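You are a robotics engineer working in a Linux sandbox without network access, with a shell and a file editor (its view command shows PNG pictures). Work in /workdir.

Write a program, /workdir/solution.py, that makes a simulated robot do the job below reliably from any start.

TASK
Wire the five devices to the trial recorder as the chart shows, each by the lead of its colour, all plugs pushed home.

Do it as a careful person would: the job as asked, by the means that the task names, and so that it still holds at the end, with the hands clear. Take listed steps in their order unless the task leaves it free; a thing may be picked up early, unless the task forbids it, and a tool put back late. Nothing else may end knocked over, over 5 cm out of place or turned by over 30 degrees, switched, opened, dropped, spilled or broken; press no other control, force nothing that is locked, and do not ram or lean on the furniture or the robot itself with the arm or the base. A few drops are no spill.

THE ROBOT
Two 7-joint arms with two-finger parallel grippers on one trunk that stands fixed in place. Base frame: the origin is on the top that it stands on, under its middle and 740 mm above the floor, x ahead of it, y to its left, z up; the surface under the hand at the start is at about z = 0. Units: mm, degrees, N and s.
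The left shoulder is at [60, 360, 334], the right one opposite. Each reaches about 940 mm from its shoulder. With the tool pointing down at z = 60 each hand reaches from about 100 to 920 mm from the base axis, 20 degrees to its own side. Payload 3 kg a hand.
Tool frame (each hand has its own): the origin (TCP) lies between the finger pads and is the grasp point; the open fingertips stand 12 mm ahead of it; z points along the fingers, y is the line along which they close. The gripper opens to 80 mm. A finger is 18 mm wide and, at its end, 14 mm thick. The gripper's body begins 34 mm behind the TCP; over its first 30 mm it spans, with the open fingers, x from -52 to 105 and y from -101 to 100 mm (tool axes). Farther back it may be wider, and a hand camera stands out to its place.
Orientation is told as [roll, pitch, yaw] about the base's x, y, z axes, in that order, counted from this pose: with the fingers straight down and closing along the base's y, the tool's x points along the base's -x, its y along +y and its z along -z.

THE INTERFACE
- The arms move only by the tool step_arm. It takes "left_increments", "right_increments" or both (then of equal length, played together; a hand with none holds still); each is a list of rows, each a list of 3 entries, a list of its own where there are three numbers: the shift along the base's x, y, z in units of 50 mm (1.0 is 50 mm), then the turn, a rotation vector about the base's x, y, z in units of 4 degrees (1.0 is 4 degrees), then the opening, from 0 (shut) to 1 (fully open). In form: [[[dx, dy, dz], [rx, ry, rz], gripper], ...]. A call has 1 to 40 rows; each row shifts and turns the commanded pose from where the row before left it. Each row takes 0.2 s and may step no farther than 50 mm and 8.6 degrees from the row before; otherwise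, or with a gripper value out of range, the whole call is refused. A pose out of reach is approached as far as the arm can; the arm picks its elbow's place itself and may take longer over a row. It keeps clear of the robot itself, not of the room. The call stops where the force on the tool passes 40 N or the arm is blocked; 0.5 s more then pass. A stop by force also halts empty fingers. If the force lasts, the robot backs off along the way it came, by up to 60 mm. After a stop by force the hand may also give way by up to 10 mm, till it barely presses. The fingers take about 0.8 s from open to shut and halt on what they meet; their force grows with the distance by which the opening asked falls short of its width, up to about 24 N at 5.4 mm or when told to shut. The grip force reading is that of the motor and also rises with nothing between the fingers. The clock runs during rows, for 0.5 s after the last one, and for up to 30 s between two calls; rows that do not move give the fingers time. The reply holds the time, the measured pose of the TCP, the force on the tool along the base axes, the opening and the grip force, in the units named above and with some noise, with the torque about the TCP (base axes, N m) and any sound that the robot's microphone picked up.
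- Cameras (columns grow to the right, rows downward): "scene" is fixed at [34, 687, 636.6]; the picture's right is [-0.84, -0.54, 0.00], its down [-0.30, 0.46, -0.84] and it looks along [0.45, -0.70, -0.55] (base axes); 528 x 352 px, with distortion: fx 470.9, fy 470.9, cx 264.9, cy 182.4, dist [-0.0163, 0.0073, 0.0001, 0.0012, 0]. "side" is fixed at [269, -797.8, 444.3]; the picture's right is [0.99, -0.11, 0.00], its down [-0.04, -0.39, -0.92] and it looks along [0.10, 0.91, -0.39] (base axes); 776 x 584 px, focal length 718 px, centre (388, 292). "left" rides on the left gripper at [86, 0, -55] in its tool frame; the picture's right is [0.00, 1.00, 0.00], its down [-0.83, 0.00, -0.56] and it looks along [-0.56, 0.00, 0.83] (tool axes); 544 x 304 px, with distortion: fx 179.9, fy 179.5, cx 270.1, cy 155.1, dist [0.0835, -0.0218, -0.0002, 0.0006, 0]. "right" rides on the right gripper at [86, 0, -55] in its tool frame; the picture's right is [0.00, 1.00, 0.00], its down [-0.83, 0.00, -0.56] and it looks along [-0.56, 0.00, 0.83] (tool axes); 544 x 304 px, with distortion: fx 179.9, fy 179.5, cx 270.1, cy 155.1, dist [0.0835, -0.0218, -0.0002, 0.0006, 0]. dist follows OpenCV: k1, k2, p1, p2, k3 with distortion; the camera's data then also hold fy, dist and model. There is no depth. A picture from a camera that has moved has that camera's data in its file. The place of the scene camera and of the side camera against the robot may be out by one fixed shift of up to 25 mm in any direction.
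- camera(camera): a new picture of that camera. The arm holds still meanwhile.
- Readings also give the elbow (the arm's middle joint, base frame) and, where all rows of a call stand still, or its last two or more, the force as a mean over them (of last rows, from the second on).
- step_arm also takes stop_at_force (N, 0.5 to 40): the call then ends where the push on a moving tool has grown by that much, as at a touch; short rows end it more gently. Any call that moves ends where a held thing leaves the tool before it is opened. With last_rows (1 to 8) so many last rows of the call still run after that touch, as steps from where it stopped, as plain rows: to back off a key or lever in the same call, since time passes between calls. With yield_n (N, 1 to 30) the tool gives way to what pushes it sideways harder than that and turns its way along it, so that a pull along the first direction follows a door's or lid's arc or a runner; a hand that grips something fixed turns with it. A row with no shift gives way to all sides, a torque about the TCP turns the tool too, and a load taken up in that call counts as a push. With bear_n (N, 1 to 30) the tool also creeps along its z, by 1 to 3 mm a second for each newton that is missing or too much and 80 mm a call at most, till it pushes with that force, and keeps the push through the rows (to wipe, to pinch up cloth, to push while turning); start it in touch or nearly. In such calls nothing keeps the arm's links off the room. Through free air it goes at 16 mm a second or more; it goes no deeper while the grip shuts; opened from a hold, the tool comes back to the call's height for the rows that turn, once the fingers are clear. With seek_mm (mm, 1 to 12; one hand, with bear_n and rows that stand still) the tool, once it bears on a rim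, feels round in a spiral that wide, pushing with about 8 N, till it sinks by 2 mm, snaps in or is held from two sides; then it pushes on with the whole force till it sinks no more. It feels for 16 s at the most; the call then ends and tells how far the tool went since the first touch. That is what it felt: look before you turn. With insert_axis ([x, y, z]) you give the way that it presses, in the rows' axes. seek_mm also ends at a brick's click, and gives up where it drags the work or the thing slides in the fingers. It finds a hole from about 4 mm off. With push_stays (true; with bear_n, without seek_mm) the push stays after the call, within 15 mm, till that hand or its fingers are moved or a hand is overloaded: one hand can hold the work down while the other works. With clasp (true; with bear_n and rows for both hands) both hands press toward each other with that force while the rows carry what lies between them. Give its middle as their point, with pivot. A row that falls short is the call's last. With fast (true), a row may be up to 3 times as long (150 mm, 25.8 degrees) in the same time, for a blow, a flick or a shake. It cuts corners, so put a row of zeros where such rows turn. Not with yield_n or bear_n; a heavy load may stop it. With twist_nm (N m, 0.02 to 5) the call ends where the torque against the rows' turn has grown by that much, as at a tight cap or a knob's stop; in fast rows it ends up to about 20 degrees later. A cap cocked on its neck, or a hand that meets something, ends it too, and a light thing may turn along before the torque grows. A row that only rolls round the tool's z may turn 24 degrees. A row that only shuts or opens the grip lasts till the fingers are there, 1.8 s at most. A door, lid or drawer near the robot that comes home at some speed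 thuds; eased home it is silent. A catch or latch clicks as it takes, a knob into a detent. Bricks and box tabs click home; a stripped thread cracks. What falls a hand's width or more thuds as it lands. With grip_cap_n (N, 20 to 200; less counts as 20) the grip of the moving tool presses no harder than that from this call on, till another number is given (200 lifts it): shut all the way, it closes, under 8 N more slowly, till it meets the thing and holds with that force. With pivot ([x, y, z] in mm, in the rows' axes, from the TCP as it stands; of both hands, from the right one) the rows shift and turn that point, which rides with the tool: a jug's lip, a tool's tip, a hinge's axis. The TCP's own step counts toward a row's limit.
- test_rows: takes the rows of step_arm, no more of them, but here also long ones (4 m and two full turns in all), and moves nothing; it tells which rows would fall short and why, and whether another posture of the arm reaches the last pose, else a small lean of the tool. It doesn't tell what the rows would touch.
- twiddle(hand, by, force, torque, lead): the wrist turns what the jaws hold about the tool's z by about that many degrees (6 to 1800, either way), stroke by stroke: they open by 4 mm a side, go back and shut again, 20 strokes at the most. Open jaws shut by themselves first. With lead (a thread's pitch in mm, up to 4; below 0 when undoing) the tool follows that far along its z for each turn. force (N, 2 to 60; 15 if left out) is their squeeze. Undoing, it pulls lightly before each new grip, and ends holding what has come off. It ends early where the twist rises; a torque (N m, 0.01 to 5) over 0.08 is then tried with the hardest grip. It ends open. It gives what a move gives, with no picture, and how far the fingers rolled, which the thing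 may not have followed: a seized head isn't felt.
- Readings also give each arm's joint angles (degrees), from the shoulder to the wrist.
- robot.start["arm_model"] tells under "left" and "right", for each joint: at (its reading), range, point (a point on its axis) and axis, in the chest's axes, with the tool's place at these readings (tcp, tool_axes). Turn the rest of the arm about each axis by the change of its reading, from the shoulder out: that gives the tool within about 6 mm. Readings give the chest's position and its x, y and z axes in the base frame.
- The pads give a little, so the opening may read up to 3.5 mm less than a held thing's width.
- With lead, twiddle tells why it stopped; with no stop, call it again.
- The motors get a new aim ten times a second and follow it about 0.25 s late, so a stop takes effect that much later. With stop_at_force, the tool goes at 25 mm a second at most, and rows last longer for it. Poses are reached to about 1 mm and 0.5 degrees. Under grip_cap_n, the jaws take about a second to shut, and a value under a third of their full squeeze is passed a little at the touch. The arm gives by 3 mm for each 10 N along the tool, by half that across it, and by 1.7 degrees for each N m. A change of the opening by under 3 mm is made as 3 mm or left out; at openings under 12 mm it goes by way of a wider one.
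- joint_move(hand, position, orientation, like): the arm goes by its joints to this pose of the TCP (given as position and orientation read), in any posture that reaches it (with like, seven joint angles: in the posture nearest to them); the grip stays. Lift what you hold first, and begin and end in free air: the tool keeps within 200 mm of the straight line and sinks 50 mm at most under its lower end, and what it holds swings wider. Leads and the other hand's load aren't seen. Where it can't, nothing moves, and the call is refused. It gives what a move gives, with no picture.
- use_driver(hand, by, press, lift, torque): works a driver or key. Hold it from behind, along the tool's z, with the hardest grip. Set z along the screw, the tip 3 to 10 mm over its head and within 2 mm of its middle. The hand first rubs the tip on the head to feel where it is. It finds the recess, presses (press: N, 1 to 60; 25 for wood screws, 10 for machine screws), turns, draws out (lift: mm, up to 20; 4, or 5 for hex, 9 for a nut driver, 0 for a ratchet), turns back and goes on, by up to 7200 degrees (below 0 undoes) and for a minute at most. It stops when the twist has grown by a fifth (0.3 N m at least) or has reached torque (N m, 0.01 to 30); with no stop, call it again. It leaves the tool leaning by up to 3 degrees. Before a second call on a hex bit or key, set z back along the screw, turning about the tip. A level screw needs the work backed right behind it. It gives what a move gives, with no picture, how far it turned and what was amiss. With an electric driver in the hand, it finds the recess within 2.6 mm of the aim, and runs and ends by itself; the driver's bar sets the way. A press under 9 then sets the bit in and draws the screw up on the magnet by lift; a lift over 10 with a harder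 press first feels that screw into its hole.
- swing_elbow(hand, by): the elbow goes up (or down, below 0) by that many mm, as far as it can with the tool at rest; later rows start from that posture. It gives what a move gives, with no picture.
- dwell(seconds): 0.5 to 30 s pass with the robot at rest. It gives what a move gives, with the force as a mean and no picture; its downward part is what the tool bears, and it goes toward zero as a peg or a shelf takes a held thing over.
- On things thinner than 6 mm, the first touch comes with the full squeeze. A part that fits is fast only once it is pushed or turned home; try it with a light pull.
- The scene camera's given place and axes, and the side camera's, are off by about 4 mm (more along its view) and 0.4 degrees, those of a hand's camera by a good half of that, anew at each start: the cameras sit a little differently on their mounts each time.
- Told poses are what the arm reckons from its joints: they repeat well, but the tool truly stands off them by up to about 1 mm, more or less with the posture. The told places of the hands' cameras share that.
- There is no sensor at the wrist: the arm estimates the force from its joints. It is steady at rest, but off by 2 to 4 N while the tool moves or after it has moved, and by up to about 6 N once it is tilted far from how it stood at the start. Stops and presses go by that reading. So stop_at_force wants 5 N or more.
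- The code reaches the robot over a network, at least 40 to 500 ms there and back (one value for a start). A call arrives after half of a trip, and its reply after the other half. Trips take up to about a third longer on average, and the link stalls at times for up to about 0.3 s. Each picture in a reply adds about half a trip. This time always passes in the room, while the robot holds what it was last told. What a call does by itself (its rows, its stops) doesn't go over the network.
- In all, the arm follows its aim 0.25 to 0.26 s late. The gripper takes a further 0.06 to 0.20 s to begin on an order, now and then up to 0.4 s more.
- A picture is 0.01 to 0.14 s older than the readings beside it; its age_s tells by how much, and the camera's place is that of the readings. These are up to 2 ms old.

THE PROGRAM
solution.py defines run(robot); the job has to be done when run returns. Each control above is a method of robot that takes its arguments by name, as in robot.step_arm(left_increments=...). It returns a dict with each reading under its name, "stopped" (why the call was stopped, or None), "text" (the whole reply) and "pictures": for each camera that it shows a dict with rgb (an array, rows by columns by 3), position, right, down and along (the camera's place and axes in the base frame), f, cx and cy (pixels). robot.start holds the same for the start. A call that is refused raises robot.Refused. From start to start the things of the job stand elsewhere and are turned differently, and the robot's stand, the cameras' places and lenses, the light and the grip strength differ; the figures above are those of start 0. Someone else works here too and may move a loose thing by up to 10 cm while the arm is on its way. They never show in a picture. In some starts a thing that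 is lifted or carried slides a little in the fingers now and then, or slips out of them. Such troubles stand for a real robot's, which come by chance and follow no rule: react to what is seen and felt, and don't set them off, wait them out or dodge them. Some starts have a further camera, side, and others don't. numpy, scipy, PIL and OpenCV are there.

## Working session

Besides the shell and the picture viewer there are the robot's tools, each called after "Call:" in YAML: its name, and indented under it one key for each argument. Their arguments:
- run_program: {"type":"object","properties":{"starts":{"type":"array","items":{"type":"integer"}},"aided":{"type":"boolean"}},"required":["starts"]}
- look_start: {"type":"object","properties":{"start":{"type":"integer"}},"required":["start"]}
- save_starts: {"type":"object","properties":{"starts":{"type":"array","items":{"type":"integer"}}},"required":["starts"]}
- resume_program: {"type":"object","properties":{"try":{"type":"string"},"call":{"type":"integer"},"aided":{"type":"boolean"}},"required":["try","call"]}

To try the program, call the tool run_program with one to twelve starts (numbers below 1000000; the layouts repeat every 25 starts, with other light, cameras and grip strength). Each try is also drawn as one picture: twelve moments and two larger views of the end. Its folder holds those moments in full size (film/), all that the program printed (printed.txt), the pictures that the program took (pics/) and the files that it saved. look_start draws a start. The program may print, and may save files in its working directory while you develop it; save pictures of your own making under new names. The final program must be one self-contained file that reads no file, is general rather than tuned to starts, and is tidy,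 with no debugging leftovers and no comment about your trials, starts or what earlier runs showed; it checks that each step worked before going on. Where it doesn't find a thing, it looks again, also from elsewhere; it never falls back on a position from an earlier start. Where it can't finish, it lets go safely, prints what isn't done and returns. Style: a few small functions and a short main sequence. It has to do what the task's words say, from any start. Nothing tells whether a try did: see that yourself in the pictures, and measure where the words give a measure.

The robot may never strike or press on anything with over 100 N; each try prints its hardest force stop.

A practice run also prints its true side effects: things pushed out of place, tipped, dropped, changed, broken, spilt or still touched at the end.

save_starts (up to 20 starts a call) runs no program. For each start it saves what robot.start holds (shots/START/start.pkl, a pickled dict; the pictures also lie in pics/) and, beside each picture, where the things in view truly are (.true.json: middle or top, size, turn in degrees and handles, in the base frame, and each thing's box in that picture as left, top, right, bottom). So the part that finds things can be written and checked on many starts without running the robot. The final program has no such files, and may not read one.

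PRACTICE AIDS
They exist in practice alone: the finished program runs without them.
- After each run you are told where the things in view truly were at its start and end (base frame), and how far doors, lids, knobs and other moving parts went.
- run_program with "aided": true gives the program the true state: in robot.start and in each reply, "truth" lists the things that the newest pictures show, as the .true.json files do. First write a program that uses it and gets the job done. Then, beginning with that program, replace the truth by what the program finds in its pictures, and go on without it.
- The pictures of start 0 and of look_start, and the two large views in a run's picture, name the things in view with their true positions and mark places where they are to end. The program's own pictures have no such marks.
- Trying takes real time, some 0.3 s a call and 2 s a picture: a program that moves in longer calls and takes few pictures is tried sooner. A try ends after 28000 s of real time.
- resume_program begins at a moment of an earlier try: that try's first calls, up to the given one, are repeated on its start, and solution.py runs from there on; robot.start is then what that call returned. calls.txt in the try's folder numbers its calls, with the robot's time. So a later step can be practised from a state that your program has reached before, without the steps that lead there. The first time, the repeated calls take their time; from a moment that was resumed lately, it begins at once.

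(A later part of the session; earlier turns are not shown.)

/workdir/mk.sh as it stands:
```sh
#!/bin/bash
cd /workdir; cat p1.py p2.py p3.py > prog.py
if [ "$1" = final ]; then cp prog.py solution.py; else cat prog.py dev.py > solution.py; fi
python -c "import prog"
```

Call:
run_program:
  starts: [76,78,80,82,83,84,85,92,94,95,96,97]

```text
start 76: the program ran to its end; ended at 880 s after 396 calls; force stops 0; side effects: none; picture: runs/030_start76/film.png
truly, at the start (base frame, mm): green lead middle [312.0, 156.0, 3.0]; green plug middle [427.0, 226.0, 8.0], turned -69.0 degrees; green plug middle [444.0, 181.0, 8.0], turned -69.0 degrees; blue lead middle [216.0, 221.0, 3.0]; blue plug middle [303.0, 312.0, 7.0], turned -55.0 degrees; blue plug middle [331.0, 273.0, 7.0], turned -55.0 degrees; orange lead middle [293.0, 21.0, 3.0]; orange plug middle [378.0, 112.0, 7.0], turned -53.0 degrees; orange plug middle [407.0, 74.0, 7.0], turned -56.0 degrees; red lead middle [333.0, -102.0, 3.0]; red plug middle [465.0, -124.0, 8.0], turned -107.0 degrees; red plug middle [449.0, -168.0, 8.0], turned -109.0 degrees; black lead middle [219.0, -46.0, 5.0]; black plug middle [345.0, -56.0, 6.0], turned -106.0 degrees; black plug middle [327.0, -103.0, 6.0], turned -104.0 degrees; wiring chart middle [733.0, -17.0, 173.0], turned -89.0 degrees
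truly, at the end (base frame, mm): green lead middle [408.0, 252.0, 16.0]; green plug middle [504.0, 405.0, 35.0], turned -90.0 degrees; green plug middle [504.0, 98.0, 35.0], turned -91.0 degrees; blue lead middle [397.0, 185.0, 21.0]; blue plug middle [495.0, 320.0, 35.0], turned -90.0 degrees; blue plug middle [495.0, 50.0, 35.0], turned -90.0 degrees; orange lead middle [375.0, 189.0, 15.0]; orange plug middle [495.0, 235.0, 35.0], turned -90.0 degrees; orange plug middle [496.0, 146.0, 35.0], turned -90.0 degrees; red lead middle [375.0, -92.0, 15.0]; red plug middle [504.0, -46.0, 35.0], turned -89.0 degrees; red plug middle [504.0, -145.0, 35.0], turned -89.0 degrees; black lead middle [394.0, -129.0, 21.0]; black plug middle [493.0, 2.0, 35.0], turned -90.0 degrees; black plug middle [493.0, -260.0, 35.0], turned -90.0 degrees; wiring chart middle [733.0, -17.0, 173.0], turned -89.0 degrees
cycles 14 calls 340 real 1335

start 78: the program ran to its end; ended at 878 s after 389 calls; force stops 0; side effects: none; picture: runs/030_start78/film.png
truly, at the start (base frame, mm): green lead middle [302.0, 149.0, 3.0]; green plug middle [430.0, 114.0, 8.0], turned -115.0 degrees; green plug middle [411.0, 71.0, 8.0], turned -115.0 degrees; blue lead middle [203.0, 192.0, 4.0]; blue plug middle [319.0, 250.0, 7.0], turned -74.0 degrees; blue plug middle [325.0, 199.0, 7.0], turned -73.0 degrees; orange lead middle [328.0, -55.0, 3.0]; orange plug middle [434.0, 8.0, 7.0], turned -66.0 degrees; orange plug middle [453.0, -36.0, 7.0], turned -67.0 degrees; red lead middle [322.0, -211.0, 3.0]; red plug middle [452.0, -176.0, 8.0], turned -86.0 degrees; red plug middle [455.0, -224.0, 8.0], turned -86.0 degrees; black lead middle [237.0, -163.0, 3.0];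 black plug middle [339.0, -93.0, 6.0], turned -66.0 degrees; black plug middle [358.0, -137.0, 6.0], turned -68.0 degrees; wiring chart middle [735.0, 73.0, 173.0], turned -91.0 degrees
truly, at the end (base frame, mm): green lead middle [408.0, 201.0, 17.0]; green plug middle [504.0, 355.0, 35.0], turned -90.0 degrees; green plug middle [504.0, 48.0, 35.0], turned -90.0 degrees; blue lead middle [399.0, 134.0, 22.0]; blue plug middle [496.0, 270.0, 35.0], turned -90.0 degrees; blue plug middle [495.0, 0.0, 35.0], turned -90.0 degrees; orange lead middle [375.0, 145.0, 16.0]; orange plug middle [496.0, 185.0, 35.0], turned -90.0 degrees; orange plug middle [495.0, 95.0, 35.0], turned -88.0 degrees; red lead middle [375.0, -143.0, 16.0]; red plug middle [504.0, -96.0, 35.0], turned -90.0 degrees; red plug middle [504.0, -195.0, 35.0], turned -90.0 degrees; black lead middle [394.0, -179.0, 21.0]; black plug middle [493.0, -48.0, 35.0], turned -90.0 degrees; black plug middle [493.0, -310.0, 35.0], turned -90.0 degrees; wiring chart middle [735.0, 73.0, 173.0], turned -91.0 degrees
cycles 14 calls 337 real 1312

start 80: the program ran to its end; ended at 3754 s after 1951 calls; force stops 0; side effects: none; picture: runs/030_start80/film.png
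truly, at the start (base frame, mm): green lead middle [330.0, 196.0, 3.0]; green plug middle [464.0, 194.0, 8.0], turned -102.0 degrees; green plug middle [454.0, 147.0, 8.0], turned -102.0 degrees; blue lead middle [293.0, 350.0, 3.0]; blue plug middle [415.0, 322.0, 7.0], turned -114.0 degrees; blue plug middle [396.0, 278.0, 7.0], turned -114.0 degrees; orange lead middle [293.0, 65.0, 3.0]; orange plug middle [409.0, 16.0, 7.0], turned -124.0 degrees; orange plug middle [382.0, -24.0, 7.0], turned -124.0 degrees; red lead middle [329.0, -217.0, 3.0]; red plug middle [448.0, -277.0, 8.0], turned -126.0 degrees; red plug middle [421.0, -317.0, 8.0], turned -128.0 degrees; black lead middle [322.0, -136.0, 3.0]; black plug middle [443.0, -154.0, 6.0], turned -105.0 degrees; black plug middle [429.0, -200.0, 6.0], turned -110.0 degrees; wiring chart middle [733.0, 24.0, 173.0], turned -88.0 degrees
truly, at the end (base frame, mm): green lead middle [330.0, 195.0, 3.0]; green plug middle [464.0, 194.0, 8.0], turned -102.0 degrees; green plug middle [454.0, 147.0, 8.0], turned -102.0 degrees; blue lead middle [389.0, 136.0, 17.0]; blue plug middle [495.0, 269.0, 35.0], turned -88.0 degrees; blue plug middle [489.0, 5.0, 32.0], turned -103.0 degrees; orange lead middle [252.0, 31.0, 3.0]; orange plug middle [365.0, 85.0, 7.0], turned -86.0 degrees; orange plug middle [379.0, -23.0, 7.0], turned -108.0 degrees; red lead middle [317.0, -284.0, 3.0]; red plug middle [459.0, -238.0, 8.0], turned -90.0 degrees; red plug middle [432.0, -365.0, 8.0], turned -102.0 degrees; black lead middle [396.0, -183.0, 18.0]; black plug middle [494.0, -48.0, 35.0], turned -90.0 degrees; black plug middle [493.0, -310.0, 35.0], turned -90.0 degrees; wiring chart middle [733.0, 24.0, 173.0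], turned -88.0 degrees
Not done: the green plug is not home in the device's MIC socket.
Not done: the orange plug is not home in the device's HEAT socket.
Not done: the orange plug is not home in the recorder's HEAT socket.
Not done: the green plug is not home in the recorder's MIC socket.
Not done: the blue plug is not home in the recorder's CAM socket.
Not done: the red plug is not home in the recorder's STOP socket.
Not done: the red plug is not home in the device's STOP socket.
cycles 102 calls 1720 real 4437

start 82: the program ran to its end; ended at 995 s after 441 calls; force stops 0; side effects: none; picture: runs/030_start82/film.png
truly, at the start (base frame, mm): green lead middle [261.0, 107.0, 3.0]; green plug middle [383.0, 163.0, 8.0], turned -76.0 degrees; green plug middle [394.0, 116.0, 8.0], turned -76.0 degrees; blue lead middle [338.0, 194.0, 3.0]; blue plug middle [440.0, 266.0, 7.0], turned -66.0 degrees; blue plug middle [460.0, 223.0, 7.0], turned -66.0 degrees; orange lead middle [255.0, -26.0, 3.0]; orange plug middle [378.0, -1.0, 7.0], turned -89.0 degrees; orange plug middle [379.0, -49.0, 7.0], turned -89.0 degrees; red lead middle [261.0, -292.0, 3.0]; red plug middle [390.0, -257.0, 8.0], turned -85.0 degrees; red plug middle [394.0, -305.0, 8.0], turned -85.0 degrees; black lead middle [320.0, -216.0, 3.0]; black plug middle [431.0, -162.0, 6.0], turned -74.0 degrees; black plug middle [444.0, -208.0, 6.0], turned -74.0 degrees; wiring chart middle [732.0, 52.0, 173.0], turned -88.0 degrees
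truly, at the end (base frame, mm): green lead middle [407.0, 198.0, 19.0]; green plug middle [504.0, 355.0, 35.0], turned -90.0 degrees; green plug middle [504.0, 48.0, 35.0], turned -91.0 degrees; blue lead middle [404.0, 143.0, 18.0]; blue plug middle [495.0, 270.0, 35.0], turned -90.0 degrees; blue plug middle [495.0, 0.0, 35.0], turned -90.0 degrees; orange lead middle [374.0, 142.0, 17.0]; orange plug middle [495.0, 185.0, 35.0], turned -90.0 degrees; orange plug middle [495.0, 96.0, 35.0], turned -90.0 degrees; red lead middle [382.0, -142.0, 18.0]; red plug middle [504.0, -195.0, 35.0], turned -89.0 degrees; red plug middle [504.0, -96.0, 35.0], turned -91.0 degrees; black lead middle [395.0, -179.0, 17.0]; black plug middle [493.0, -48.0, 35.0], turned -90.0 degrees; black plug middle [493.0, -310.0, 35.0], turned -90.0 degrees; wiring chart middle [732.0, 52.0, 173.0], turned -88.0 degrees
cycles 17 calls 375 real 1517

start 83: the program ran to its end; ended at 1188 s after 505 calls; force stops 0; side effects: none; picture: runs/030_start83/film.png
truly, at the start (base frame, mm): green lead middle [220.0, 155.0, 3.0]; green plug middle [352.0, 141.0, 8.0], turned -105.0 degrees; green plug middle [340.0, 96.0, 8.0], turned -105.0 degrees; blue lead middle [252.0, 213.0, 4.0]; blue plug middle [342.0, 301.0, 7.0], turned -57.0 degrees; blue plug middle [368.0, 261.0, 7.0], turned -57.0 degrees; orange lead middle [348.0, 52.0, 3.0]; orange plug middle [473.0, 55.0, 7.0], turned -100.0 degrees; orange plug middle [465.0, 8.0, 7.0], turned -100.0 degrees; red lead middle [245.0, -357.0, 3.0]; red plug middle [335.0, -258.0, 8.0], turned -53.0 degrees; red plug middle [364.0, -296.0, 8.0], turned -53.0 degrees; black lead middle [265.0, -95.0, 3.0];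 black plug middle [388.0, -78.0, 6.0], turned -93.0 degrees; black plug middle [385.0, -126.0, 6.0], turned -94.0 degrees; wiring chart middle [727.0, 93.0, 173.0], turned -91.0 degrees
truly, at the end (base frame, mm): green lead middle [416.0, 195.0, 13.0]; green plug middle [504.0, 355.0, 35.0], turned -90.0 degrees; green plug middle [504.0, 48.0, 35.0], turned -90.0 degrees; blue lead middle [431.0, 133.0, 23.0]; blue plug middle [496.0, 270.0, 35.0], turned -90.0 degrees; blue plug middle [496.0, 0.0, 35.0], turned -90.0 degrees; orange lead middle [398.0, 140.0, 35.0]; orange plug middle [496.0, 185.0, 35.0], turned 90.0 degrees; orange plug middle [495.0, 96.0, 35.0], turned -89.0 degrees; red lead middle [374.0, -145.0, 17.0]; red plug middle [504.0, -96.0, 35.0], turned -90.0 degrees; red plug middle [504.0, -195.0, 35.0], turned -89.0 degrees; black lead middle [395.0, -178.0, 17.0]; black plug middle [493.0, -48.0, 35.0], turned -90.0 degrees; black plug middle [494.0, -310.0, 35.0], turned -90.0 degrees; wiring chart middle [727.0, 93.0, 173.0], turned -91.0 degrees
cycles 21 calls 433 real 1749

start 84: the program ran to its end; ended at 1122 s after 509 calls; force stops 0; side effects: none; picture: runs/030_start84/film.png
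truly, at the start (base frame, mm): green lead middle [244.0, 206.0, 4.0]; green plug middle [366.0, 150.0, 8.0], turned -126.0 degrees; green plug middle [336.0, 110.0, 8.0], turned -124.0 degrees; blue lead middle [340.0, 367.0, 3.0]; blue plug middle [458.0, 327.0, 7.0], turned -120.0 degrees; blue plug middle [434.0, 285.0, 7.0], turned -120.0 degrees; orange lead middle [332.0, 116.0, 3.0]; orange plug middle [457.0, 117.0, 7.0], turned -101.0 degrees; orange plug middle [448.0, 69.0, 7.0], turned -101.0 degrees; red lead middle [339.0, -254.0, 3.0]; red plug middle [459.0, -313.0, 8.0], turned -127.0 degrees; red plug middle [430.0, -352.0, 8.0], turned -127.0 degrees; black lead middle [331.0, -112.0, 3.0]; black plug middle [454.0, -121.0, 6.0], turned -105.0 degrees; black plug middle [441.0, -167.0, 6.0], turned -105.0 degrees; wiring chart middle [729.0, 41.0, 173.0], turned -90.0 degrees
truly, at the end (base frame, mm): green lead middle [411.0, 203.0, 23.0]; green plug middle [504.0, 355.0, 35.0], turned -90.0 degrees; green plug middle [504.0, 48.0, 35.0], turned -91.0 degrees; blue lead middle [396.0, 134.0, 20.0]; blue plug middle [495.0, 270.0, 35.0], turned -89.0 degrees; blue plug middle [495.0, 0.0, 35.0], turned -90.0 degrees; orange lead middle [375.0, 147.0, 14.0]; orange plug middle [496.0, 185.0, 35.0], turned -90.0 degrees; orange plug middle [495.0, 96.0, 35.0], turned -90.0 degrees; red lead middle [375.0, -144.0, 16.0]; red plug middle [504.0, -96.0, 35.0], turned -90.0 degrees; red plug middle [504.0, -195.0, 35.0], turned -90.0 degrees; black lead middle [395.0, -178.0, 18.0]; black plug middle [493.0, -48.0, 35.0], turned -90.0 degrees; black plug middle [493.0, -310.0, 35.0], turned -90.0 degrees; wiring chart middle [729.0, 41.0, 173.0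], turned -90.0 degrees
cycles 21 calls 430 real 1642

start 85: the program ran to its end; ended at 1078 s after 418 calls; force stops 0; side effects: none; picture: runs/030_start85/film.png
truly, at the start (base frame, mm): green lead middle [298.0, 185.0, 3.0]; green plug middle [430.0, 193.0, 8.0], turned -93.0 degrees; green plug middle [427.0, 145.0, 8.0], turned -98.0 degrees; blue lead middle [221.0, 230.0, 4.0]; blue plug middle [328.0, 296.0, 7.0], turned -66.0 degrees; blue plug middle [340.0, 263.0, 7.0], turned -66.0 degrees; orange lead middle [268.0, -69.0, 3.0]; orange plug middle [372.0, 1.0, 7.0], turned -67.0 degrees; orange plug middle [390.0, -44.0, 7.0], turned -68.0 degrees; red lead middle [326.0, -272.0, 3.0]; red plug middle [455.0, -237.0, 8.0], turned -85.0 degrees; red plug middle [459.0, -285.0, 8.0], turned -85.0 degrees; black lead middle [215.0, -126.0, 3.0]; black plug middle [335.0, -99.0, 7.0], turned -87.0 degrees; black plug middle [338.0, -145.0, 6.0], turned -87.0 degrees; wiring chart middle [736.0, 17.0, 173.0], turned -90.0 degrees
truly, at the end (base frame, mm): green lead middle [409.0, 201.0, 17.0]; green plug middle [504.0, 355.0, 35.0], turned -90.0 degrees; green plug middle [504.0, 48.0, 35.0], turned -90.0 degrees; blue lead middle [396.0, 135.0, 21.0]; blue plug middle [496.0, 270.0, 35.0], turned -90.0 degrees; blue plug middle [496.0, 0.0, 35.0], turned -90.0 degrees; orange lead middle [375.0, 142.0, 15.0]; orange plug middle [495.0, 185.0, 35.0], turned -90.0 degrees; orange plug middle [496.0, 96.0, 35.0], turned -90.0 degrees; red lead middle [375.0, -143.0, 16.0]; red plug middle [504.0, -96.0, 35.0], turned -90.0 degrees; red plug middle [504.0, -195.0, 35.0], turned -91.0 degrees; black lead middle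 [395.0, -178.0, 18.0]; black plug middle [493.0, -48.0, 35.0], turned -90.0 degrees; black plug middle [493.0, -310.0, 35.0], turned -90.0 degrees; wiring chart middle [736.0, 17.0, 173.0], turned -90.0 degrees
cycles 15 calls 364 real 1596

start 92: the program ran to its end; ended at 919 s after 387 calls; force stops 0; side effects: none; picture: runs/030_start92/film.png
truly, at the start (base frame, mm): green lead middle [347.0, 102.0, 3.0]; green plug middle [446.0, 192.0, 8.0], turned -59.0 degrees; green plug middle [471.0, 151.0, 8.0], turned -59.0 degrees; blue lead middle [248.0, 389.0, 3.0]; blue plug middle [368.0, 354.0, 7.0], turned -117.0 degrees; blue plug middle [346.0, 311.0, 7.0], turned -117.0 degrees; orange lead middle [346.0, -38.0, 3.0]; orange plug middle [451.0, -42.0, 7.0], turned -77.0 degrees; orange plug middle [462.0, -89.0, 7.0], turned -77.0 degrees; red lead middle [311.0, -134.0, 4.0]; red plug middle [444.0, -164.0, 8.0], turned -122.0 degrees; red plug middle [418.0, -205.0, 8.0], turned -122.0 degrees; black lead middle [247.0, -71.0, 2.0]; black plug middle [370.0, -71.0, 6.0], turned -101.0 degrees; black plug middle [361.0, -118.0, 6.0], turned -101.0 degrees; wiring chart middle [736.0, 44.0, 173.0], turned -90.0 degrees
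truly, at the end (base frame, mm): green lead middle [411.0, 246.0, 18.0]; green plug middle [504.0, 405.0, 35.0], turned -89.0 degrees; green plug middle [504.0, 98.0, 35.0], turned -90.0 degrees; blue lead middle [396.0, 190.0, 15.0]; blue plug middle [495.0, 320.0, 34.0], turned -90.0 degrees; blue plug middle [495.0, 50.0, 35.0], turned -91.0 degrees; orange lead middle [386.0, 224.0, 16.0]; orange plug middle [495.0, 235.0, 35.0], turned -90.0 degrees; orange plug middle [495.0, 146.0, 35.0], turned -90.0 degrees; red lead middle [376.0, -109.0, 16.0]; red plug middle [504.0, -46.0, 35.0], turned -90.0 degrees; red plug middle [504.0, -145.0, 35.0], turned -90.0 degrees; black lead middle [394.0, -129.0, 18.0]; black plug middle [493.0, 2.0, 34.0], turned -89.0 degrees; black plug middle [493.0, -260.0, 35.0], turned -90.0 degrees; wiring chart middle [736.0, 44.0, 173.0], turned -90.0 degrees
cycles 13 calls 334 real 1365

start 94: the program ran to its end; ended at 1079 s after 457 calls; force stops 0; side effects: none; picture: runs/030_start94/film.png
truly, at the start (base frame, mm): green lead middle [260.0, 275.0, 3.0]; green plug middle [394.0, 280.0, 8.0], turned -99.0 degrees; green plug middle [387.0, 233.0, 8.0], turned -99.0 degrees; blue lead middle [276.0, 370.0, 3.0]; blue plug middle [402.0, 375.0, 7.0], turned -99.0 degrees; blue plug middle [394.0, 328.0, 7.0], turned -99.0 degrees; orange lead middle [341.0, 154.0, 3.0]; orange plug middle [466.0, 166.0, 7.0], turned -96.0 degrees; orange plug middle [461.0, 118.0, 7.0], turned -96.0 degrees; red lead middle [350.0, -201.0, 3.0]; red plug middle [447.0, -108.0, 8.0], turned -57.0 degrees; red plug middle [474.0, -148.0, 8.0], turned -57.0 degrees; black lead middle [339.0, -22.0, 3.0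]; black plug middle [452.0, 28.0, 6.0], turned -77.0 degrees; black plug middle [462.0, -19.0, 6.0], turned -77.0 degrees; wiring chart middle [727.0, 68.0, 173.0], turned -91.0 degrees
truly, at the end (base frame, mm): green lead middle [408.0, 300.0, 19.0]; green plug middle [504.0, 455.0, 35.0], turned -90.0 degrees; green plug middle [504.0, 148.0, 35.0], turned -90.0 degrees; blue lead middle [409.0, 261.0, 19.0]; blue plug middle [495.0, 370.0, 35.0], turned -90.0 degrees; blue plug middle [495.0, 100.0, 35.0], turned -90.0 degrees; orange lead middle [376.0, 239.0, 13.0]; orange plug middle [495.0, 285.0, 35.0], turned -90.0 degrees; orange plug middle [496.0, 196.0, 35.0], turned -90.0 degrees; red lead middle [375.0, -44.0, 16.0]; red plug middle [504.0, 4.0, 35.0], turned -90.0 degrees; red plug middle [504.0, -95.0, 35.0], turned -90.0 degrees; black lead middle [395.0, -78.0, 18.0]; black plug middle [493.0, 52.0, 35.0], turned -90.0 degrees; black plug middle [493.0, -210.0, 35.0], turned -90.0 degrees; wiring chart middle [727.0, 68.0, 173.0], turned -91.0 degrees
cycles 16 calls 394 real 1559

start 95: the program ran to its end; ended at 1028 s after 503 calls; force stops 0; side effects: none; picture: runs/030_start95/film.png
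truly, at the start (base frame, mm): green lead middle [309.0, 170.0, 3.0]; green plug middle [442.0, 165.0, 8.0], turned -103.0 degrees; green plug middle [432.0, 118.0, 8.0], turned -103.0 degrees; blue lead middle [268.0, 357.0, 3.0]; blue plug middle [384.0, 308.0, 7.0], turned -124.0 degrees; blue plug middle [357.0, 268.0, 7.0], turned -124.0 degrees; orange lead middle [251.0, 41.0, 4.0]; orange plug middle [377.0, 52.0, 7.0], turned -96.0 degrees; orange plug middle [369.0, -2.0, 7.0], turned -99.0 degrees; red lead middle [224.0, -202.0, 3.0]; red plug middle [354.0, -234.0, 8.0], turned -114.0 degrees; red plug middle [335.0, -278.0, 8.0], turned -114.0 degrees; black lead middle [366.0, -7.0, 3.0]; black plug middle [481.0, -54.0, 6.0], turned -124.0 degrees; black plug middle [452.0, -93.0, 6.0], turned -122.0 degrees; wiring chart middle [736.0, 32.0, 173.0], turned -88.0 degrees
truly, at the end (base frame, mm): green lead middle [410.0, 197.0, 19.0]; green plug middle [504.0, 355.0, 35.0], turned -90.0 degrees; green plug middle [504.0, 48.0, 35.0], turned -90.0 degrees; blue lead middle [397.0, 141.0, 16.0]; blue plug middle [496.0, 270.0, 35.0], turned -90.0 degrees; blue plug middle [496.0, 0.0, 35.0], turned -90.0 degrees; orange lead middle [374.0, 142.0, 17.0]; orange plug middle [495.0, 185.0, 35.0], turned -90.0 degrees; orange plug middle [495.0, 96.0, 35.0], turned -90.0 degrees; red lead middle [375.0, -142.0, 16.0]; red plug middle [504.0, -96.0, 35.0], turned -91.0 degrees; red plug middle [504.0, -195.0, 35.0], turned -90.0 degrees; black lead middle [395.0, -178.0, 18.0]; black plug middle [494.0, -48.0, 35.0], turned -90.0 degrees; black plug middle [493.0, -310.0, 35.0], turned -90.0 degrees; wiring chart middle [736.0, 32.0, 173.0], turned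 -88.0 degrees
cycles 16 calls 441 real 1491

start 96: the program ran to its end; ended at 1381 s after 522 calls; force stops 0; side effects: none; picture: runs/030_start96/film.png
truly, at the start (base frame, mm): green lead middle [242.0, 175.0, 3.0]; green plug middle [364.0, 230.0, 8.0], turned -76.0 degrees; green plug middle [375.0, 183.0, 8.0], turned -76.0 degrees; blue lead middle [296.0, 340.0, 3.0]; blue plug middle [405.0, 404.0, 7.0], turned -70.0 degrees; blue plug middle [421.0, 359.0, 7.0], turned -70.0 degrees; orange lead middle [286.0, 78.0, 3.0]; orange plug middle [406.0, 114.0, 7.0], turned -85.0 degrees; orange plug middle [411.0, 66.0, 7.0], turned -85.0 degrees; red lead middle [271.0, -204.0, 3.0]; red plug middle [404.0, -225.0, 8.0], turned -109.0 degrees; red plug middle [388.0, -270.0, 8.0], turned -109.0 degrees; black lead middle [329.0, -64.0, 3.0]; black plug middle [449.0, -91.0, 6.0], turned -114.0 degrees; black plug middle [430.0, -135.0, 6.0], turned -114.0 degrees; wiring chart middle [740.0, 26.0, 173.0], turned -90.0 degrees
truly, at the end (base frame, mm): green lead middle [418.0, 234.0, 25.0]; green plug middle [504.0, 405.0, 35.0], turned -90.0 degrees; green plug middle [504.0, 98.0, 35.0], turned -89.0 degrees; blue lead middle [396.0, 185.0, 20.0]; blue plug middle [495.0, 320.0, 35.0], turned -90.0 degrees; blue plug middle [496.0, 50.0, 35.0], turned -90.0 degrees; orange lead middle [375.0, 188.0, 15.0]; orange plug middle [495.0, 235.0, 35.0], turned -90.0 degrees; orange plug middle [495.0, 146.0, 35.0], turned -90.0 degrees; red lead middle [375.0, -93.0, 16.0]; red plug middle [504.0, -46.0, 35.0], turned -90.0 degrees; red plug middle [504.0, -145.0, 35.0], turned -91.0 degrees; black lead middle [394.0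, -128.0, 18.0]; black plug middle [493.0, 2.0, 35.0], turned -90.0 degrees; black plug middle [493.0, -260.0, 35.0], turned -90.0 degrees; wiring chart middle [740.0, 26.0, 173.0], turned -90.0 degrees
cycles 21 calls 446 real 1907

start 97: the program ran to its end; ended at 1212 s after 475 calls; force stops 0; side effects: none; picture: runs/030_start97/film.png
truly, at the start (base frame, mm): green lead middle [239.0, 102.0, 3.0]; green plug middle [372.0, 110.0, 8.0], turned -97.0 degrees; green plug middle [366.0, 62.0, 8.0], turned -97.0 degrees; blue lead middle [352.0, 304.0, 3.0]; blue plug middle [459.0, 370.0, 7.0], turned -70.0 degrees; blue plug middle [476.0, 325.0, 7.0], turned -70.0 degrees; orange lead middle [304.0, 5.0, 3.0]; orange plug middle [427.0, -20.0, 7.0], turned -112.0 degrees; orange plug middle [409.0, -64.0, 7.0], turned -112.0 degrees; red lead middle [295.0, -195.0, 3.0]; red plug middle [428.0, -213.0, 7.0], turned -107.0 degrees; red plug middle [414.0, -259.0, 7.0], turned -107.0 degrees; black lead middle [227.0, -180.0, 4.0]; black plug middle [322.0, -98.0, 6.0], turned -61.0 degrees; black plug middle [342.0, -144.0, 7.0], turned -59.0 degrees; wiring chart middle [730.0, 5.0, 173.0], turned -88.0 degrees
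truly, at the end (base frame, mm): green lead middle [409.0, 197.0, 14.0]; green plug middle [504.0, 355.0, 35.0], turned -90.0 degrees; green plug middle [504.0, 48.0, 35.0], turned -90.0 degrees; blue lead middle [403.0, 152.0, 23.0]; blue plug middle [496.0, 270.0, 35.0], turned -90.0 degrees; blue plug middle [496.0, 0.0, 35.0], turned -90.0 degrees; orange lead middle [381.0, 116.0, 14.0]; orange plug middle [495.0, 185.0, 35.0], turned -90.0 degrees; orange plug middle [496.0, 96.0, 35.0], turned -90.0 degrees; red lead middle [375.0, -144.0, 15.0]; red plug middle [504.0, -96.0, 35.0], turned -91.0 degrees; red plug middle [504.0, -195.0, 35.0], turned -90.0 degrees; black lead middle [395.0, -178.0, 18.0]; black plug middle [493.0, -48.0, 35.0], turned -90.0 degrees; black plug middle [493.0, -310.0, 35.0], turned -90.0 degrees; wiring chart middle [730.0, 5.0, 173.0], turned -88.0 degrees
cycles 19 calls 400 real 1721
```

```bash
cd /workdir; python sm.py '030_start80' | cut -c1-200 | head -30;  python sm.py '030_start83' | cut -c1-260; grep -n "" runs/030_start80/dev.txt | sed -n '1,400p' | grep -n -m1 -A75 "aim pic.*blue.*recCAM" | cut -c1-170
```

```text
== runs/030_start80
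  ok: p8:red(440,-270)>(450,-236) devSCREEN
p14 h1/1 r bla (444,-158) y20 s0 l10 h16 c0 recSCREEN w20.1 NOTIN !force(420,-155,20) lay(422,-156)
p17 h1/1 r red (413,-317) y-16 s0 l10 h11 c649 ~aside back29 w13.7 lay(422,-364)
  ok: recSCREEN p23:ora(407,17)>(422,108) recCAM devCAM
p32 h4/4 l ora (421,108) y-1 s0 l10 h16 c0 ~aside w16.3 !force(348,78,45) !force(353,85,74) lay(318,68)
p35 h3/4 PrCAMFALSE
p37 h3/4 PrCAMFALSE
p39 h3/4 PrCAMFALSE
p41 h3/4 PrCAMFALSE
p43 h3/4 PrCAMFALSE
p45 h3/4 PrCAMFALSE
p47 h3/4 PrCAMFALSE
p49 h3/4 PrCAMFALSE
p51 h3/4 PrCAMFALSE
p53 h3/4 PrCAMFALSE
p55 h3/4 PrCAMFALSE
p57 h3/4 PrCAMFALSE
p59 h3/4 PrCAMFALSE
p61 h3/4 PrCAMFALSE
p63 h3/4 PrCAMFALSE
p65 h3/4 PrCAMFALSE
p67 h3/4 PrCAMFALSE
p69 h3/4 PrCAMFALSE
p71 h3/4 PrCAMFALSE
p73 h3/4 PrCAMFALSE
p75 h3/4 PrCAMFALSE
p77 h3/4 PrCAMFALSE
p79 h3/4 PrCAMFALSE
p81 h3/4 PrCAMFALSE
== runs/030_start83
  ok: p8:red(327,-264)>(306,-256)
p11 h0/0 r bla (386,-78) y-3 s0 l10 h16 c0 recSCREEN w20.2 !held_(443,-47,78) NOTIN lay(390,-68)
  ok: recSCREEN devSCREEN p20:blu(366,260)>(302,232) p23:ora(472,54)>(426,188) recMIC devMIC recSTOP devSTOP
p38 h6/6 r blu (312,325) y69 s0 l10 h16 c0 recCAM w16.3 !held_(311,324,49) NOTAKE
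  ok: recCAM
p44 h6/7 PrSCR
  ok: devCAM
p49 h8/8 l ora (476,-13) y-48 s0 l6 h224 c0 ~recHEAT back130 w0.0 NOTAKE
p51 h8/8 r ora (475,-13) y-48 s50 l6 h194 c0 ~recHEAT back130 w3.0 NOTAKE
p53 h8/8 views4 found10 r ora (389,150) y-6 s0 l6 h54 c0 ~recHEAT back50 w2.8 lay(314,132)
  ok: recHEAT
p61 h9/9 r ora (370,229) y111 s-12 l16 h26 c752 devHEAT back29 w16.3 ok
p64 h10/10 PdMIC PdCAM PdHEA PrHEA PrMIC PrCAM PrSCR PrSTO PdSTO PdSCR
p66 h10/10
81:81: aim pic28 left blue (393.9,279.0) yaw-24 fit0.95 skew0 lean10 hold16 op30 c0 cost19 -> recCAM
82-82:   grip (392.7,278.9,14.2) w 16.3 F (2.0,0.2,-0.7)
83-83: take True 16.3
84-84:   .t394 (473.6,-0.3,42.1) F (-0.2,0.6,0.3) w 16.3  
85-85:   .t401 (491.7,0.5,42.9) F (4.5,0.2,-0.7) w 16.3 snap stopped in row 2 (left hand): it sank and bears again, or is held from
86-86: plug_in True seated at (492.6,-0.0,42.0) HOME
87-87:SURVEY pic29 t412 home 3 filled 3 gre(453,196,-11) gre(443,149,-12) blu(416,303,62) ora(420,108,-2) ora(379,-23,-36) red(448,-239,-1) red(421,-364,-13)
88-88:  out dSCR:-1.0 rCAM:1.5 rSCR:-1.5
89-89: plan left blue (416.1,303.1) yaw62 fit0.91 skew0 lean22 hold26 op30 c0 cost2001 -> devCAM
90-90: aim pic31 left blue (417.6,302.6) yaw62 fit0.91 skew0 lean22 hold26 op30 c0 cost89 -> devCAM
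91-91:   grip (410.4,290.3,15.5) w 16.0 F (2.0,-0.2,-0.8)
92-92: take True 16.0
93-93:   .t444 (461.7,270.4,43.3) F (0.3,2.4,0.0) w 16.0  
94-94:   .t446 (460.9,269.7,43.4) F (0.6,2.1,0.0) w 16.0  
95-95:   .t451 (480.4,269.9,43.9) F (-0.3,0.9,-0.7) w 16.0 snap stopped in row 2 (left hand): it sank and bears again, or is held from
96-96:   .t452 (480.4,269.9,43.9) F (0.3,1.3,-0.6) w 16.0  
97-97: plug_in True seated at (480.5,270.0,43.3) HOME
98-98:   .t465 (409.8,190.2,280.1) F (2.3,2.7,0.4) w 80.2  
99-99:   unfold 279.9 [-55. -42.  69. 136.  39.  88. -10.] [ 11. -13.  11. 138.  10.  73.  17.] [410. 190. 280.]
100-100:SURVEY pic32 t465 home 4 filled 4 gre(453,196,-11) gre(443,149,-12) ora(420,108,-2) ora(379,-23,-36) red(448,-239,-0) red(421,-365,-13)
101-101:  out dCAM:-0.5 dSCR:-1.5 rCAM:1.5 rSCR:-1.5
102-102: plan left orange (420.0,108.0) yaw-2 fit0.91 skew0 lean10 hold16 op30 c0 cost594 -> ~aside
103-103: aim pic34 left orange (421.9,108.4) yaw-1 fit0.95 skew0 lean10 hold16 op30 c0 cost602 -> ~aside
104-104:   grip (420.6,108.1,15.3) w 16.3 F (-0.6,-0.4,-0.8)
105-105: take False 16.3
106-106:   .t489 (348.2,78.8,45.0) F (4.6,0.6,-0.9) w 16.3  stopped in row 5 (left hand): the force on the tool changed by as much
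107-107:   .t497 (353.1,85.5,74.9) F (3.7,0.5,-1.3) w 27.4  stopped in row 4 (left hand): the force on the tool changed by as much
108-108: LAY (318.0,68.0,0.0)
109-109:SURVEY pic35 t505 home 3 filled 4 gre(444,149,-12) gre(454,196,-12) ora(362,85,2) ora(377,-23,-19) red(449,-239,-0) red(421,-365,-13)
110-110:  out dCAM:-0.5 dSCR:-1.0 rCAM:4.0 rSCR:-1.5
111-111:   .t521 (458.2,-0.0,40.9) F (0.2,0.8,-0.5) w 9.5  stopped in row 3 (right hand): the force on the tool changed by as muc
112-112:   .t522 (458.8,0.8,40.8) F (-3.8,1.1,-0.6) w 9.5  
113-113:   .t523 (459.4,1.7,40.2) F (-9.4,2.1,-1.3) w 9.5  
114-114:   .t524 (460.0,3.0,39.6) F (-12.9,2.6,-0.2) w 9.9  
115-115:   .t526 (460.4,4.3,39.5) F (-18.1,3.9,-1.2) w 9.9  
116-116:   .t527 (461.0,6.0,39.5) F (-22.1,4.3,-0.4) w 9.9  
117-117:   .t528 (462.1,7.4,39.1) F (-25.9,5.1,-1.0) w 10.3  
118-118:   .t529 (462.6,8.4,38.1) F (-30.3,3.7,-0.8) w 9.9  
119-119:   .t530 (461.3,6.1,39.8) F (-13.6,1.8,0.1) w 9.9  
120-120: PRESS recorder CAM False
121-121:SURVEY pic37 t543 home 3 filled 4 gre(453,196,-12) gre(443,149,-12) ora(361,85,2) ora(376,-22,-20) red(450,-238,-0) red(422,-364,-13)
122-122:  out dCAM:-0.5 dSCR:-2.0 rCAM:7.0 rSCR:-2.0
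123-123:   .t556 (458.1,0.5,40.9) F (-0.7,-0.7,1.2) w 10.3  stopped in row 3 (right hand): the force on the tool changed by as muc
124-124:   .t558 (458.7,0.7,41.0) F (-6.1,0.2,0.8) w 10.3  
125-125:   .t559 (459.3,1.4,41.1) F (-10.6,0.7,0.8) w 10.3  
126-126:   .t560 (459.5,2.2,40.9) F (-17.1,1.4,0.8) w 10.3  
127-127:   .t561 (459.9,2.9,41.3) F (-19.7,1.9,0.8) w 10.3  
128-128:   .t562 (460.5,3.7,40.9) F (-25.9,2.4,0.6) w 10.3  
129-129:   .t564 (461.1,4.8,40.3) F (-29.3,1.6,0.3) w 10.3  
130-130:   .t565 (460.1,2.7,41.7) F (-12.3,1.2,1.3) w 10.3  
131-131: PRESS recorder CAM False
132-132:SURVEY pic39 t577 home 3 filled 4 gre(443,149,-12) gre(453,196,-12) ora(362,85,3) ora(377,-23,-20) red(449,-239,-0) red(421,-365,-13)
133-133:  out dCAM:-1.0 dSCR:-0.5 rCAM:6.5 rSCR:-0.5
134-134:   .t590 (458.3,0.4,41.3) F (-3.7,-0.2,-0.7) w 9.9  stopped in row 3 (right hand): the force on the tool changed by as muc
135-135:   .t591 (458.8,0.6,40.5) F (-7.5,0.0,-0.9) w 9.9  
136-136:   .t592 (459.3,0.9,40.0) F (-11.7,0.2,-0.6) w 9.9  
137-137:   .t594 (459.6,1.8,39.4) F (-17.3,0.7,-0.5) w 9.9  
138-138:   .t595 (459.9,2.3,39.3) F (-20.7,1.3,-0.2) w 9.9  
139-139:   .t596 (460.5,3.1,39.1) F (-27.6,2.0,0.2) w 10.3  
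140-140:   .t597 (461.2,4.4,38.2) F (-30.4,1.9,-0.5) w 10.3  
141-141:   .t598 (459.7,2.4,40.0) F (-11.9,0.2,1.7) w 9.9  
142-142: PRESS recorder CAM False
143-143:SURVEY pic41 t611 home 3 filled 4 gre(443,149,-12) gre(453,196,-12) ora(361,85,2) ora(376,-23,-20) red(449,-239,-0) red(421,-365,-13)
144-144:  out dCAM:0.0 dSCR:-1.0 rCAM:7.5 rSCR:-2.5
145-145:   .t624 (458.0,0.3,40.5) F (-1.0,1.8,0.7) w 9.5  stopped in row 3 (right hand): the force on the tool changed by as muc
146-146:   .t625 (458.6,1.2,40.7) F (-4.8,1.8,0.5) w 9.5  
147-147:   .t626 (459.1,1.4,40.0) F (-9.5,2.9,0.6) w 9.5  
148-148:   .t628 (460.0,2.8,39.8) F (-13.7,2.2,0.7) w 9.5  
149-149:   .t629 (460.0,3.8,39.7) F (-18.7,2.9,0.5) w 9.9  
150-150:   .t630 (460.6,4.7,39.3) F (-22.6,2.6,0.6) w 9.9  
151-151:   .t631 (461.1,5.8,39.3) F (-26.7,1.7,0.9) w 9.5  
152-152:   .t632 (461.8,6.3,39.1) F (-32.1,1.8,1.0) w 9.5  
153-153:   .t633 (460.5,4.6,40.6) F (-12.8,1.0,1.1) w 9.5  
154-154: PRESS recorder CAM False
155-155:SURVEY pic43 t646 home 3 filled 4 gre(454,196,-12) gre(444,149,-12) ora(362,85,2) ora(377,-23,-19) red(448,-239,-0) red(421,-364,-13)
156-156:  out dCAM:-1.0 dSCR:-1.5 rCAM:6.5 rSCR:-2.0
```

View /workdir/runs/030_start80/film.png

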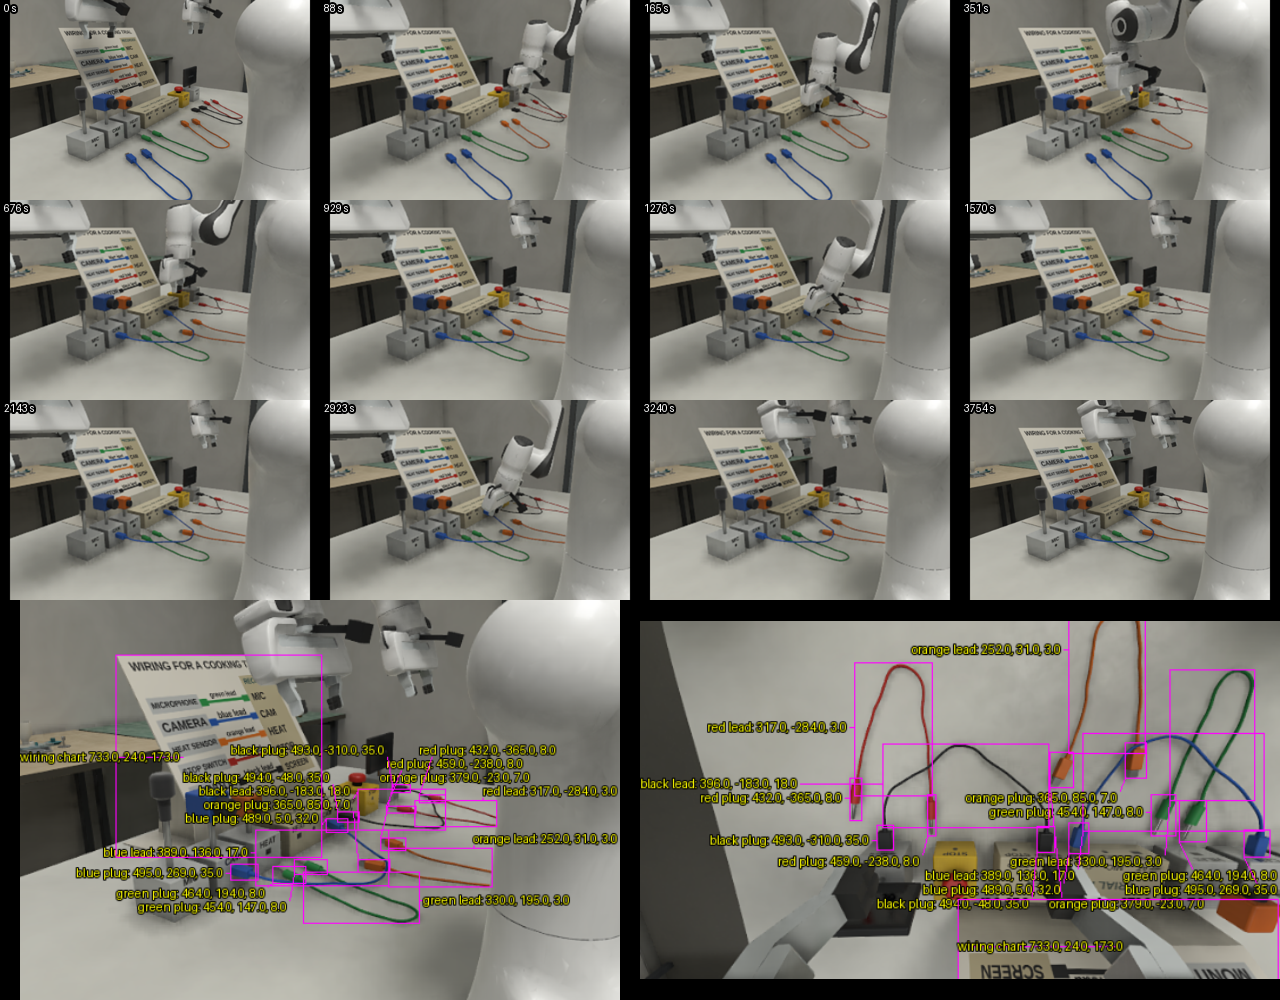

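```bash
cd /workdir; cat mkres.sh res.py; grep -c "PRESS.*False" runs/02[058]_*/dev.txt runs/030_*/dev.txt | grep -v ":0"; grep -B9 "PRESS.*False" runs/028_start66/dev.txt runs/025_*/dev.txt | cut -c1-150 | head -70; grep -n " 50[0-9]\.[0-9] s" runs/030_start80/calls.txt
```

```text
#!/bin/bash
# mkres.sh RUN CYCLES [extra.py]
cd /workdir; ./mk.sh; cat res.py >> solution.py; echo "CYC = $2" >> solution.py
python - $1 >> solution.py <<'PY'
import sys; from dv import shots
EV,ST=shots(sys.argv[1])[:2]; C={e[1]:e[3].tolist() for e in EV}
print("def look_for_row(hands):\n    for h in hands: h.camera = np.array(%r[h.side])\n    return np.array(%r)"%(C,ST[0][1].tolist()))
PY
[ -n "$3" ] && cat $3 >> solution.py; true


# ---- resume hooks
_cs = Bench.check_sockets
def _c(self, views):
    _cs(self, views)
    if not _ST: self.home = {s: None for s in self.filled}; _cs(self, views)
Bench.check_sockets = _c
_ch = choose
def choose(b, h):
    return _ch(b, h) if len(_ST) <= CYC else None
runs/020_start12/dev.txt:1
runs/020_start14/dev.txt:1
runs/025_start32/dev.txt:1
runs/025_start34/dev.txt:1
runs/028_start66/dev.txt:1
runs/030_start80/dev.txt:92
runs/030_start84/dev.txt:1
runs/028_start66/dev.txt-  out dCAM:6.5 dHEA:0.5 dSCR:-3.0 dSTO:-4.0 rCAM:1.0 rHEA:-0.5 rSCR:0.0 rSTO:-0.5
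runs/028_start66/dev.txt-   .t827 (459.8,169.7,41.1) F (-3.3,-0.4,-0.5) w 10.3  stopped in row 3 (left hand): the force on the tool changed by as much
runs/028_start66/dev.txt-   .t828 (460.0,169.2,40.9) F (-8.0,-0.1,-1.1) w 10.2  
runs/028_start66/dev.txt-   .t830 (460.1,169.0,40.2) F (-12.0,-0.5,-0.8) w 10.2  
runs/028_start66/dev.txt-   .t831 (460.4,168.7,39.4) F (-16.1,-0.1,-0.3) w 10.2  
runs/028_start66/dev.txt-   .t833 (460.9,168.8,38.9) F (-23.5,1.3,-0.1) w 9.9  
runs/028_start66/dev.txt-   .t834 (461.1,168.9,39.0) F (-27.7,1.0,-0.6) w 9.9  
runs/028_start66/dev.txt-   .t836 (461.4,168.8,38.8) F (-33.2,2.5,-0.7) w 9.9  
runs/028_start66/dev.txt-   .t837 (461.0,169.1,39.7) F (-11.3,-1.6,-0.1) w 10.3  
runs/028_start66/dev.txt: PRESS device CAM False
--
runs/025_start32/dev.txt-   .t815 (465.9,-49.0,38.6) F (-29.5,-1.6,0.8) w 9.9  
runs/025_start32/dev.txt- PRESS recorder SCREEN True
runs/025_start32/dev.txt-   .t824 (410.1,439.7,300.3) F (0.4,-1.2,-1.4) w 24.1  
runs/025_start32/dev.txt-   .t834 (465.2,-97.1,40.4) F (-1.5,-0.2,0.5) w 9.9  
runs/025_start32/dev.txt-   .t835 (465.6,-97.2,40.4) F (-8.3,0.8,0.5) w 10.2  
runs/025_start32/dev.txt-   .t836 (465.7,-97.0,40.3) F (-14.2,-0.7,0.5) w 10.2  
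runs/025_start32/dev.txt-   .t838 (466.2,-96.7,40.2) F (-19.2,-0.5,1.3) w 10.2  
runs/025_start32/dev.txt-   .t839 (466.3,-96.6,40.1) F (-25.4,-1.9,2.1) w 10.2  
runs/025_start32/dev.txt-   .t840 (466.5,-96.6,40.1) F (-32.0,-1.2,1.2) w 10.6  
runs/025_start32/dev.txt: PRESS recorder STOP False
--
runs/025_start34/dev.txt- PRESS recorder SCREEN True
runs/025_start34/dev.txt-   .t978 (410.1,439.8,300.0) F (0.9,1.6,-0.1) w 24.1  
runs/025_start34/dev.txt-   .t987 (464.9,-96.2,40.3) F (-3.8,1.1,1.4) w 10.5  stopped in row 7 (right hand): the force on the tool changed by as muc
runs/025_start34/dev.txt-   .t988 (465.2,-96.2,40.2) F (-8.7,0.9,2.1) w 10.5  
runs/025_start34/dev.txt-   .t990 (470.3,-95.7,41.2) F (1.4,1.9,0.0) w 13.3  
runs/025_start34/dev.txt-   .t992 (470.3,-95.8,41.0) F (-7.8,0.1,-0.1) w 13.3  
runs/025_start34/dev.txt-   .t993 (470.5,-95.8,40.9) F (-13.4,-0.8,1.3) w 13.3  
runs/025_start34/dev.txt-   .t994 (470.6,-95.7,40.8) F (-19.0,-2.0,2.3) w 13.3  
runs/025_start34/dev.txt-   .t995 (472.1,-95.7,40.8) F (-21.3,0.0,0.7) w 13.3  
runs/025_start34/dev.txt: PRESS recorder STOP False
199:199 503.1 s step_arm
200:200 504.9 s step_arm
201:201 507.7 s step_arm
202:202 507.8 s camera
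203:203 507.9 s camera
```

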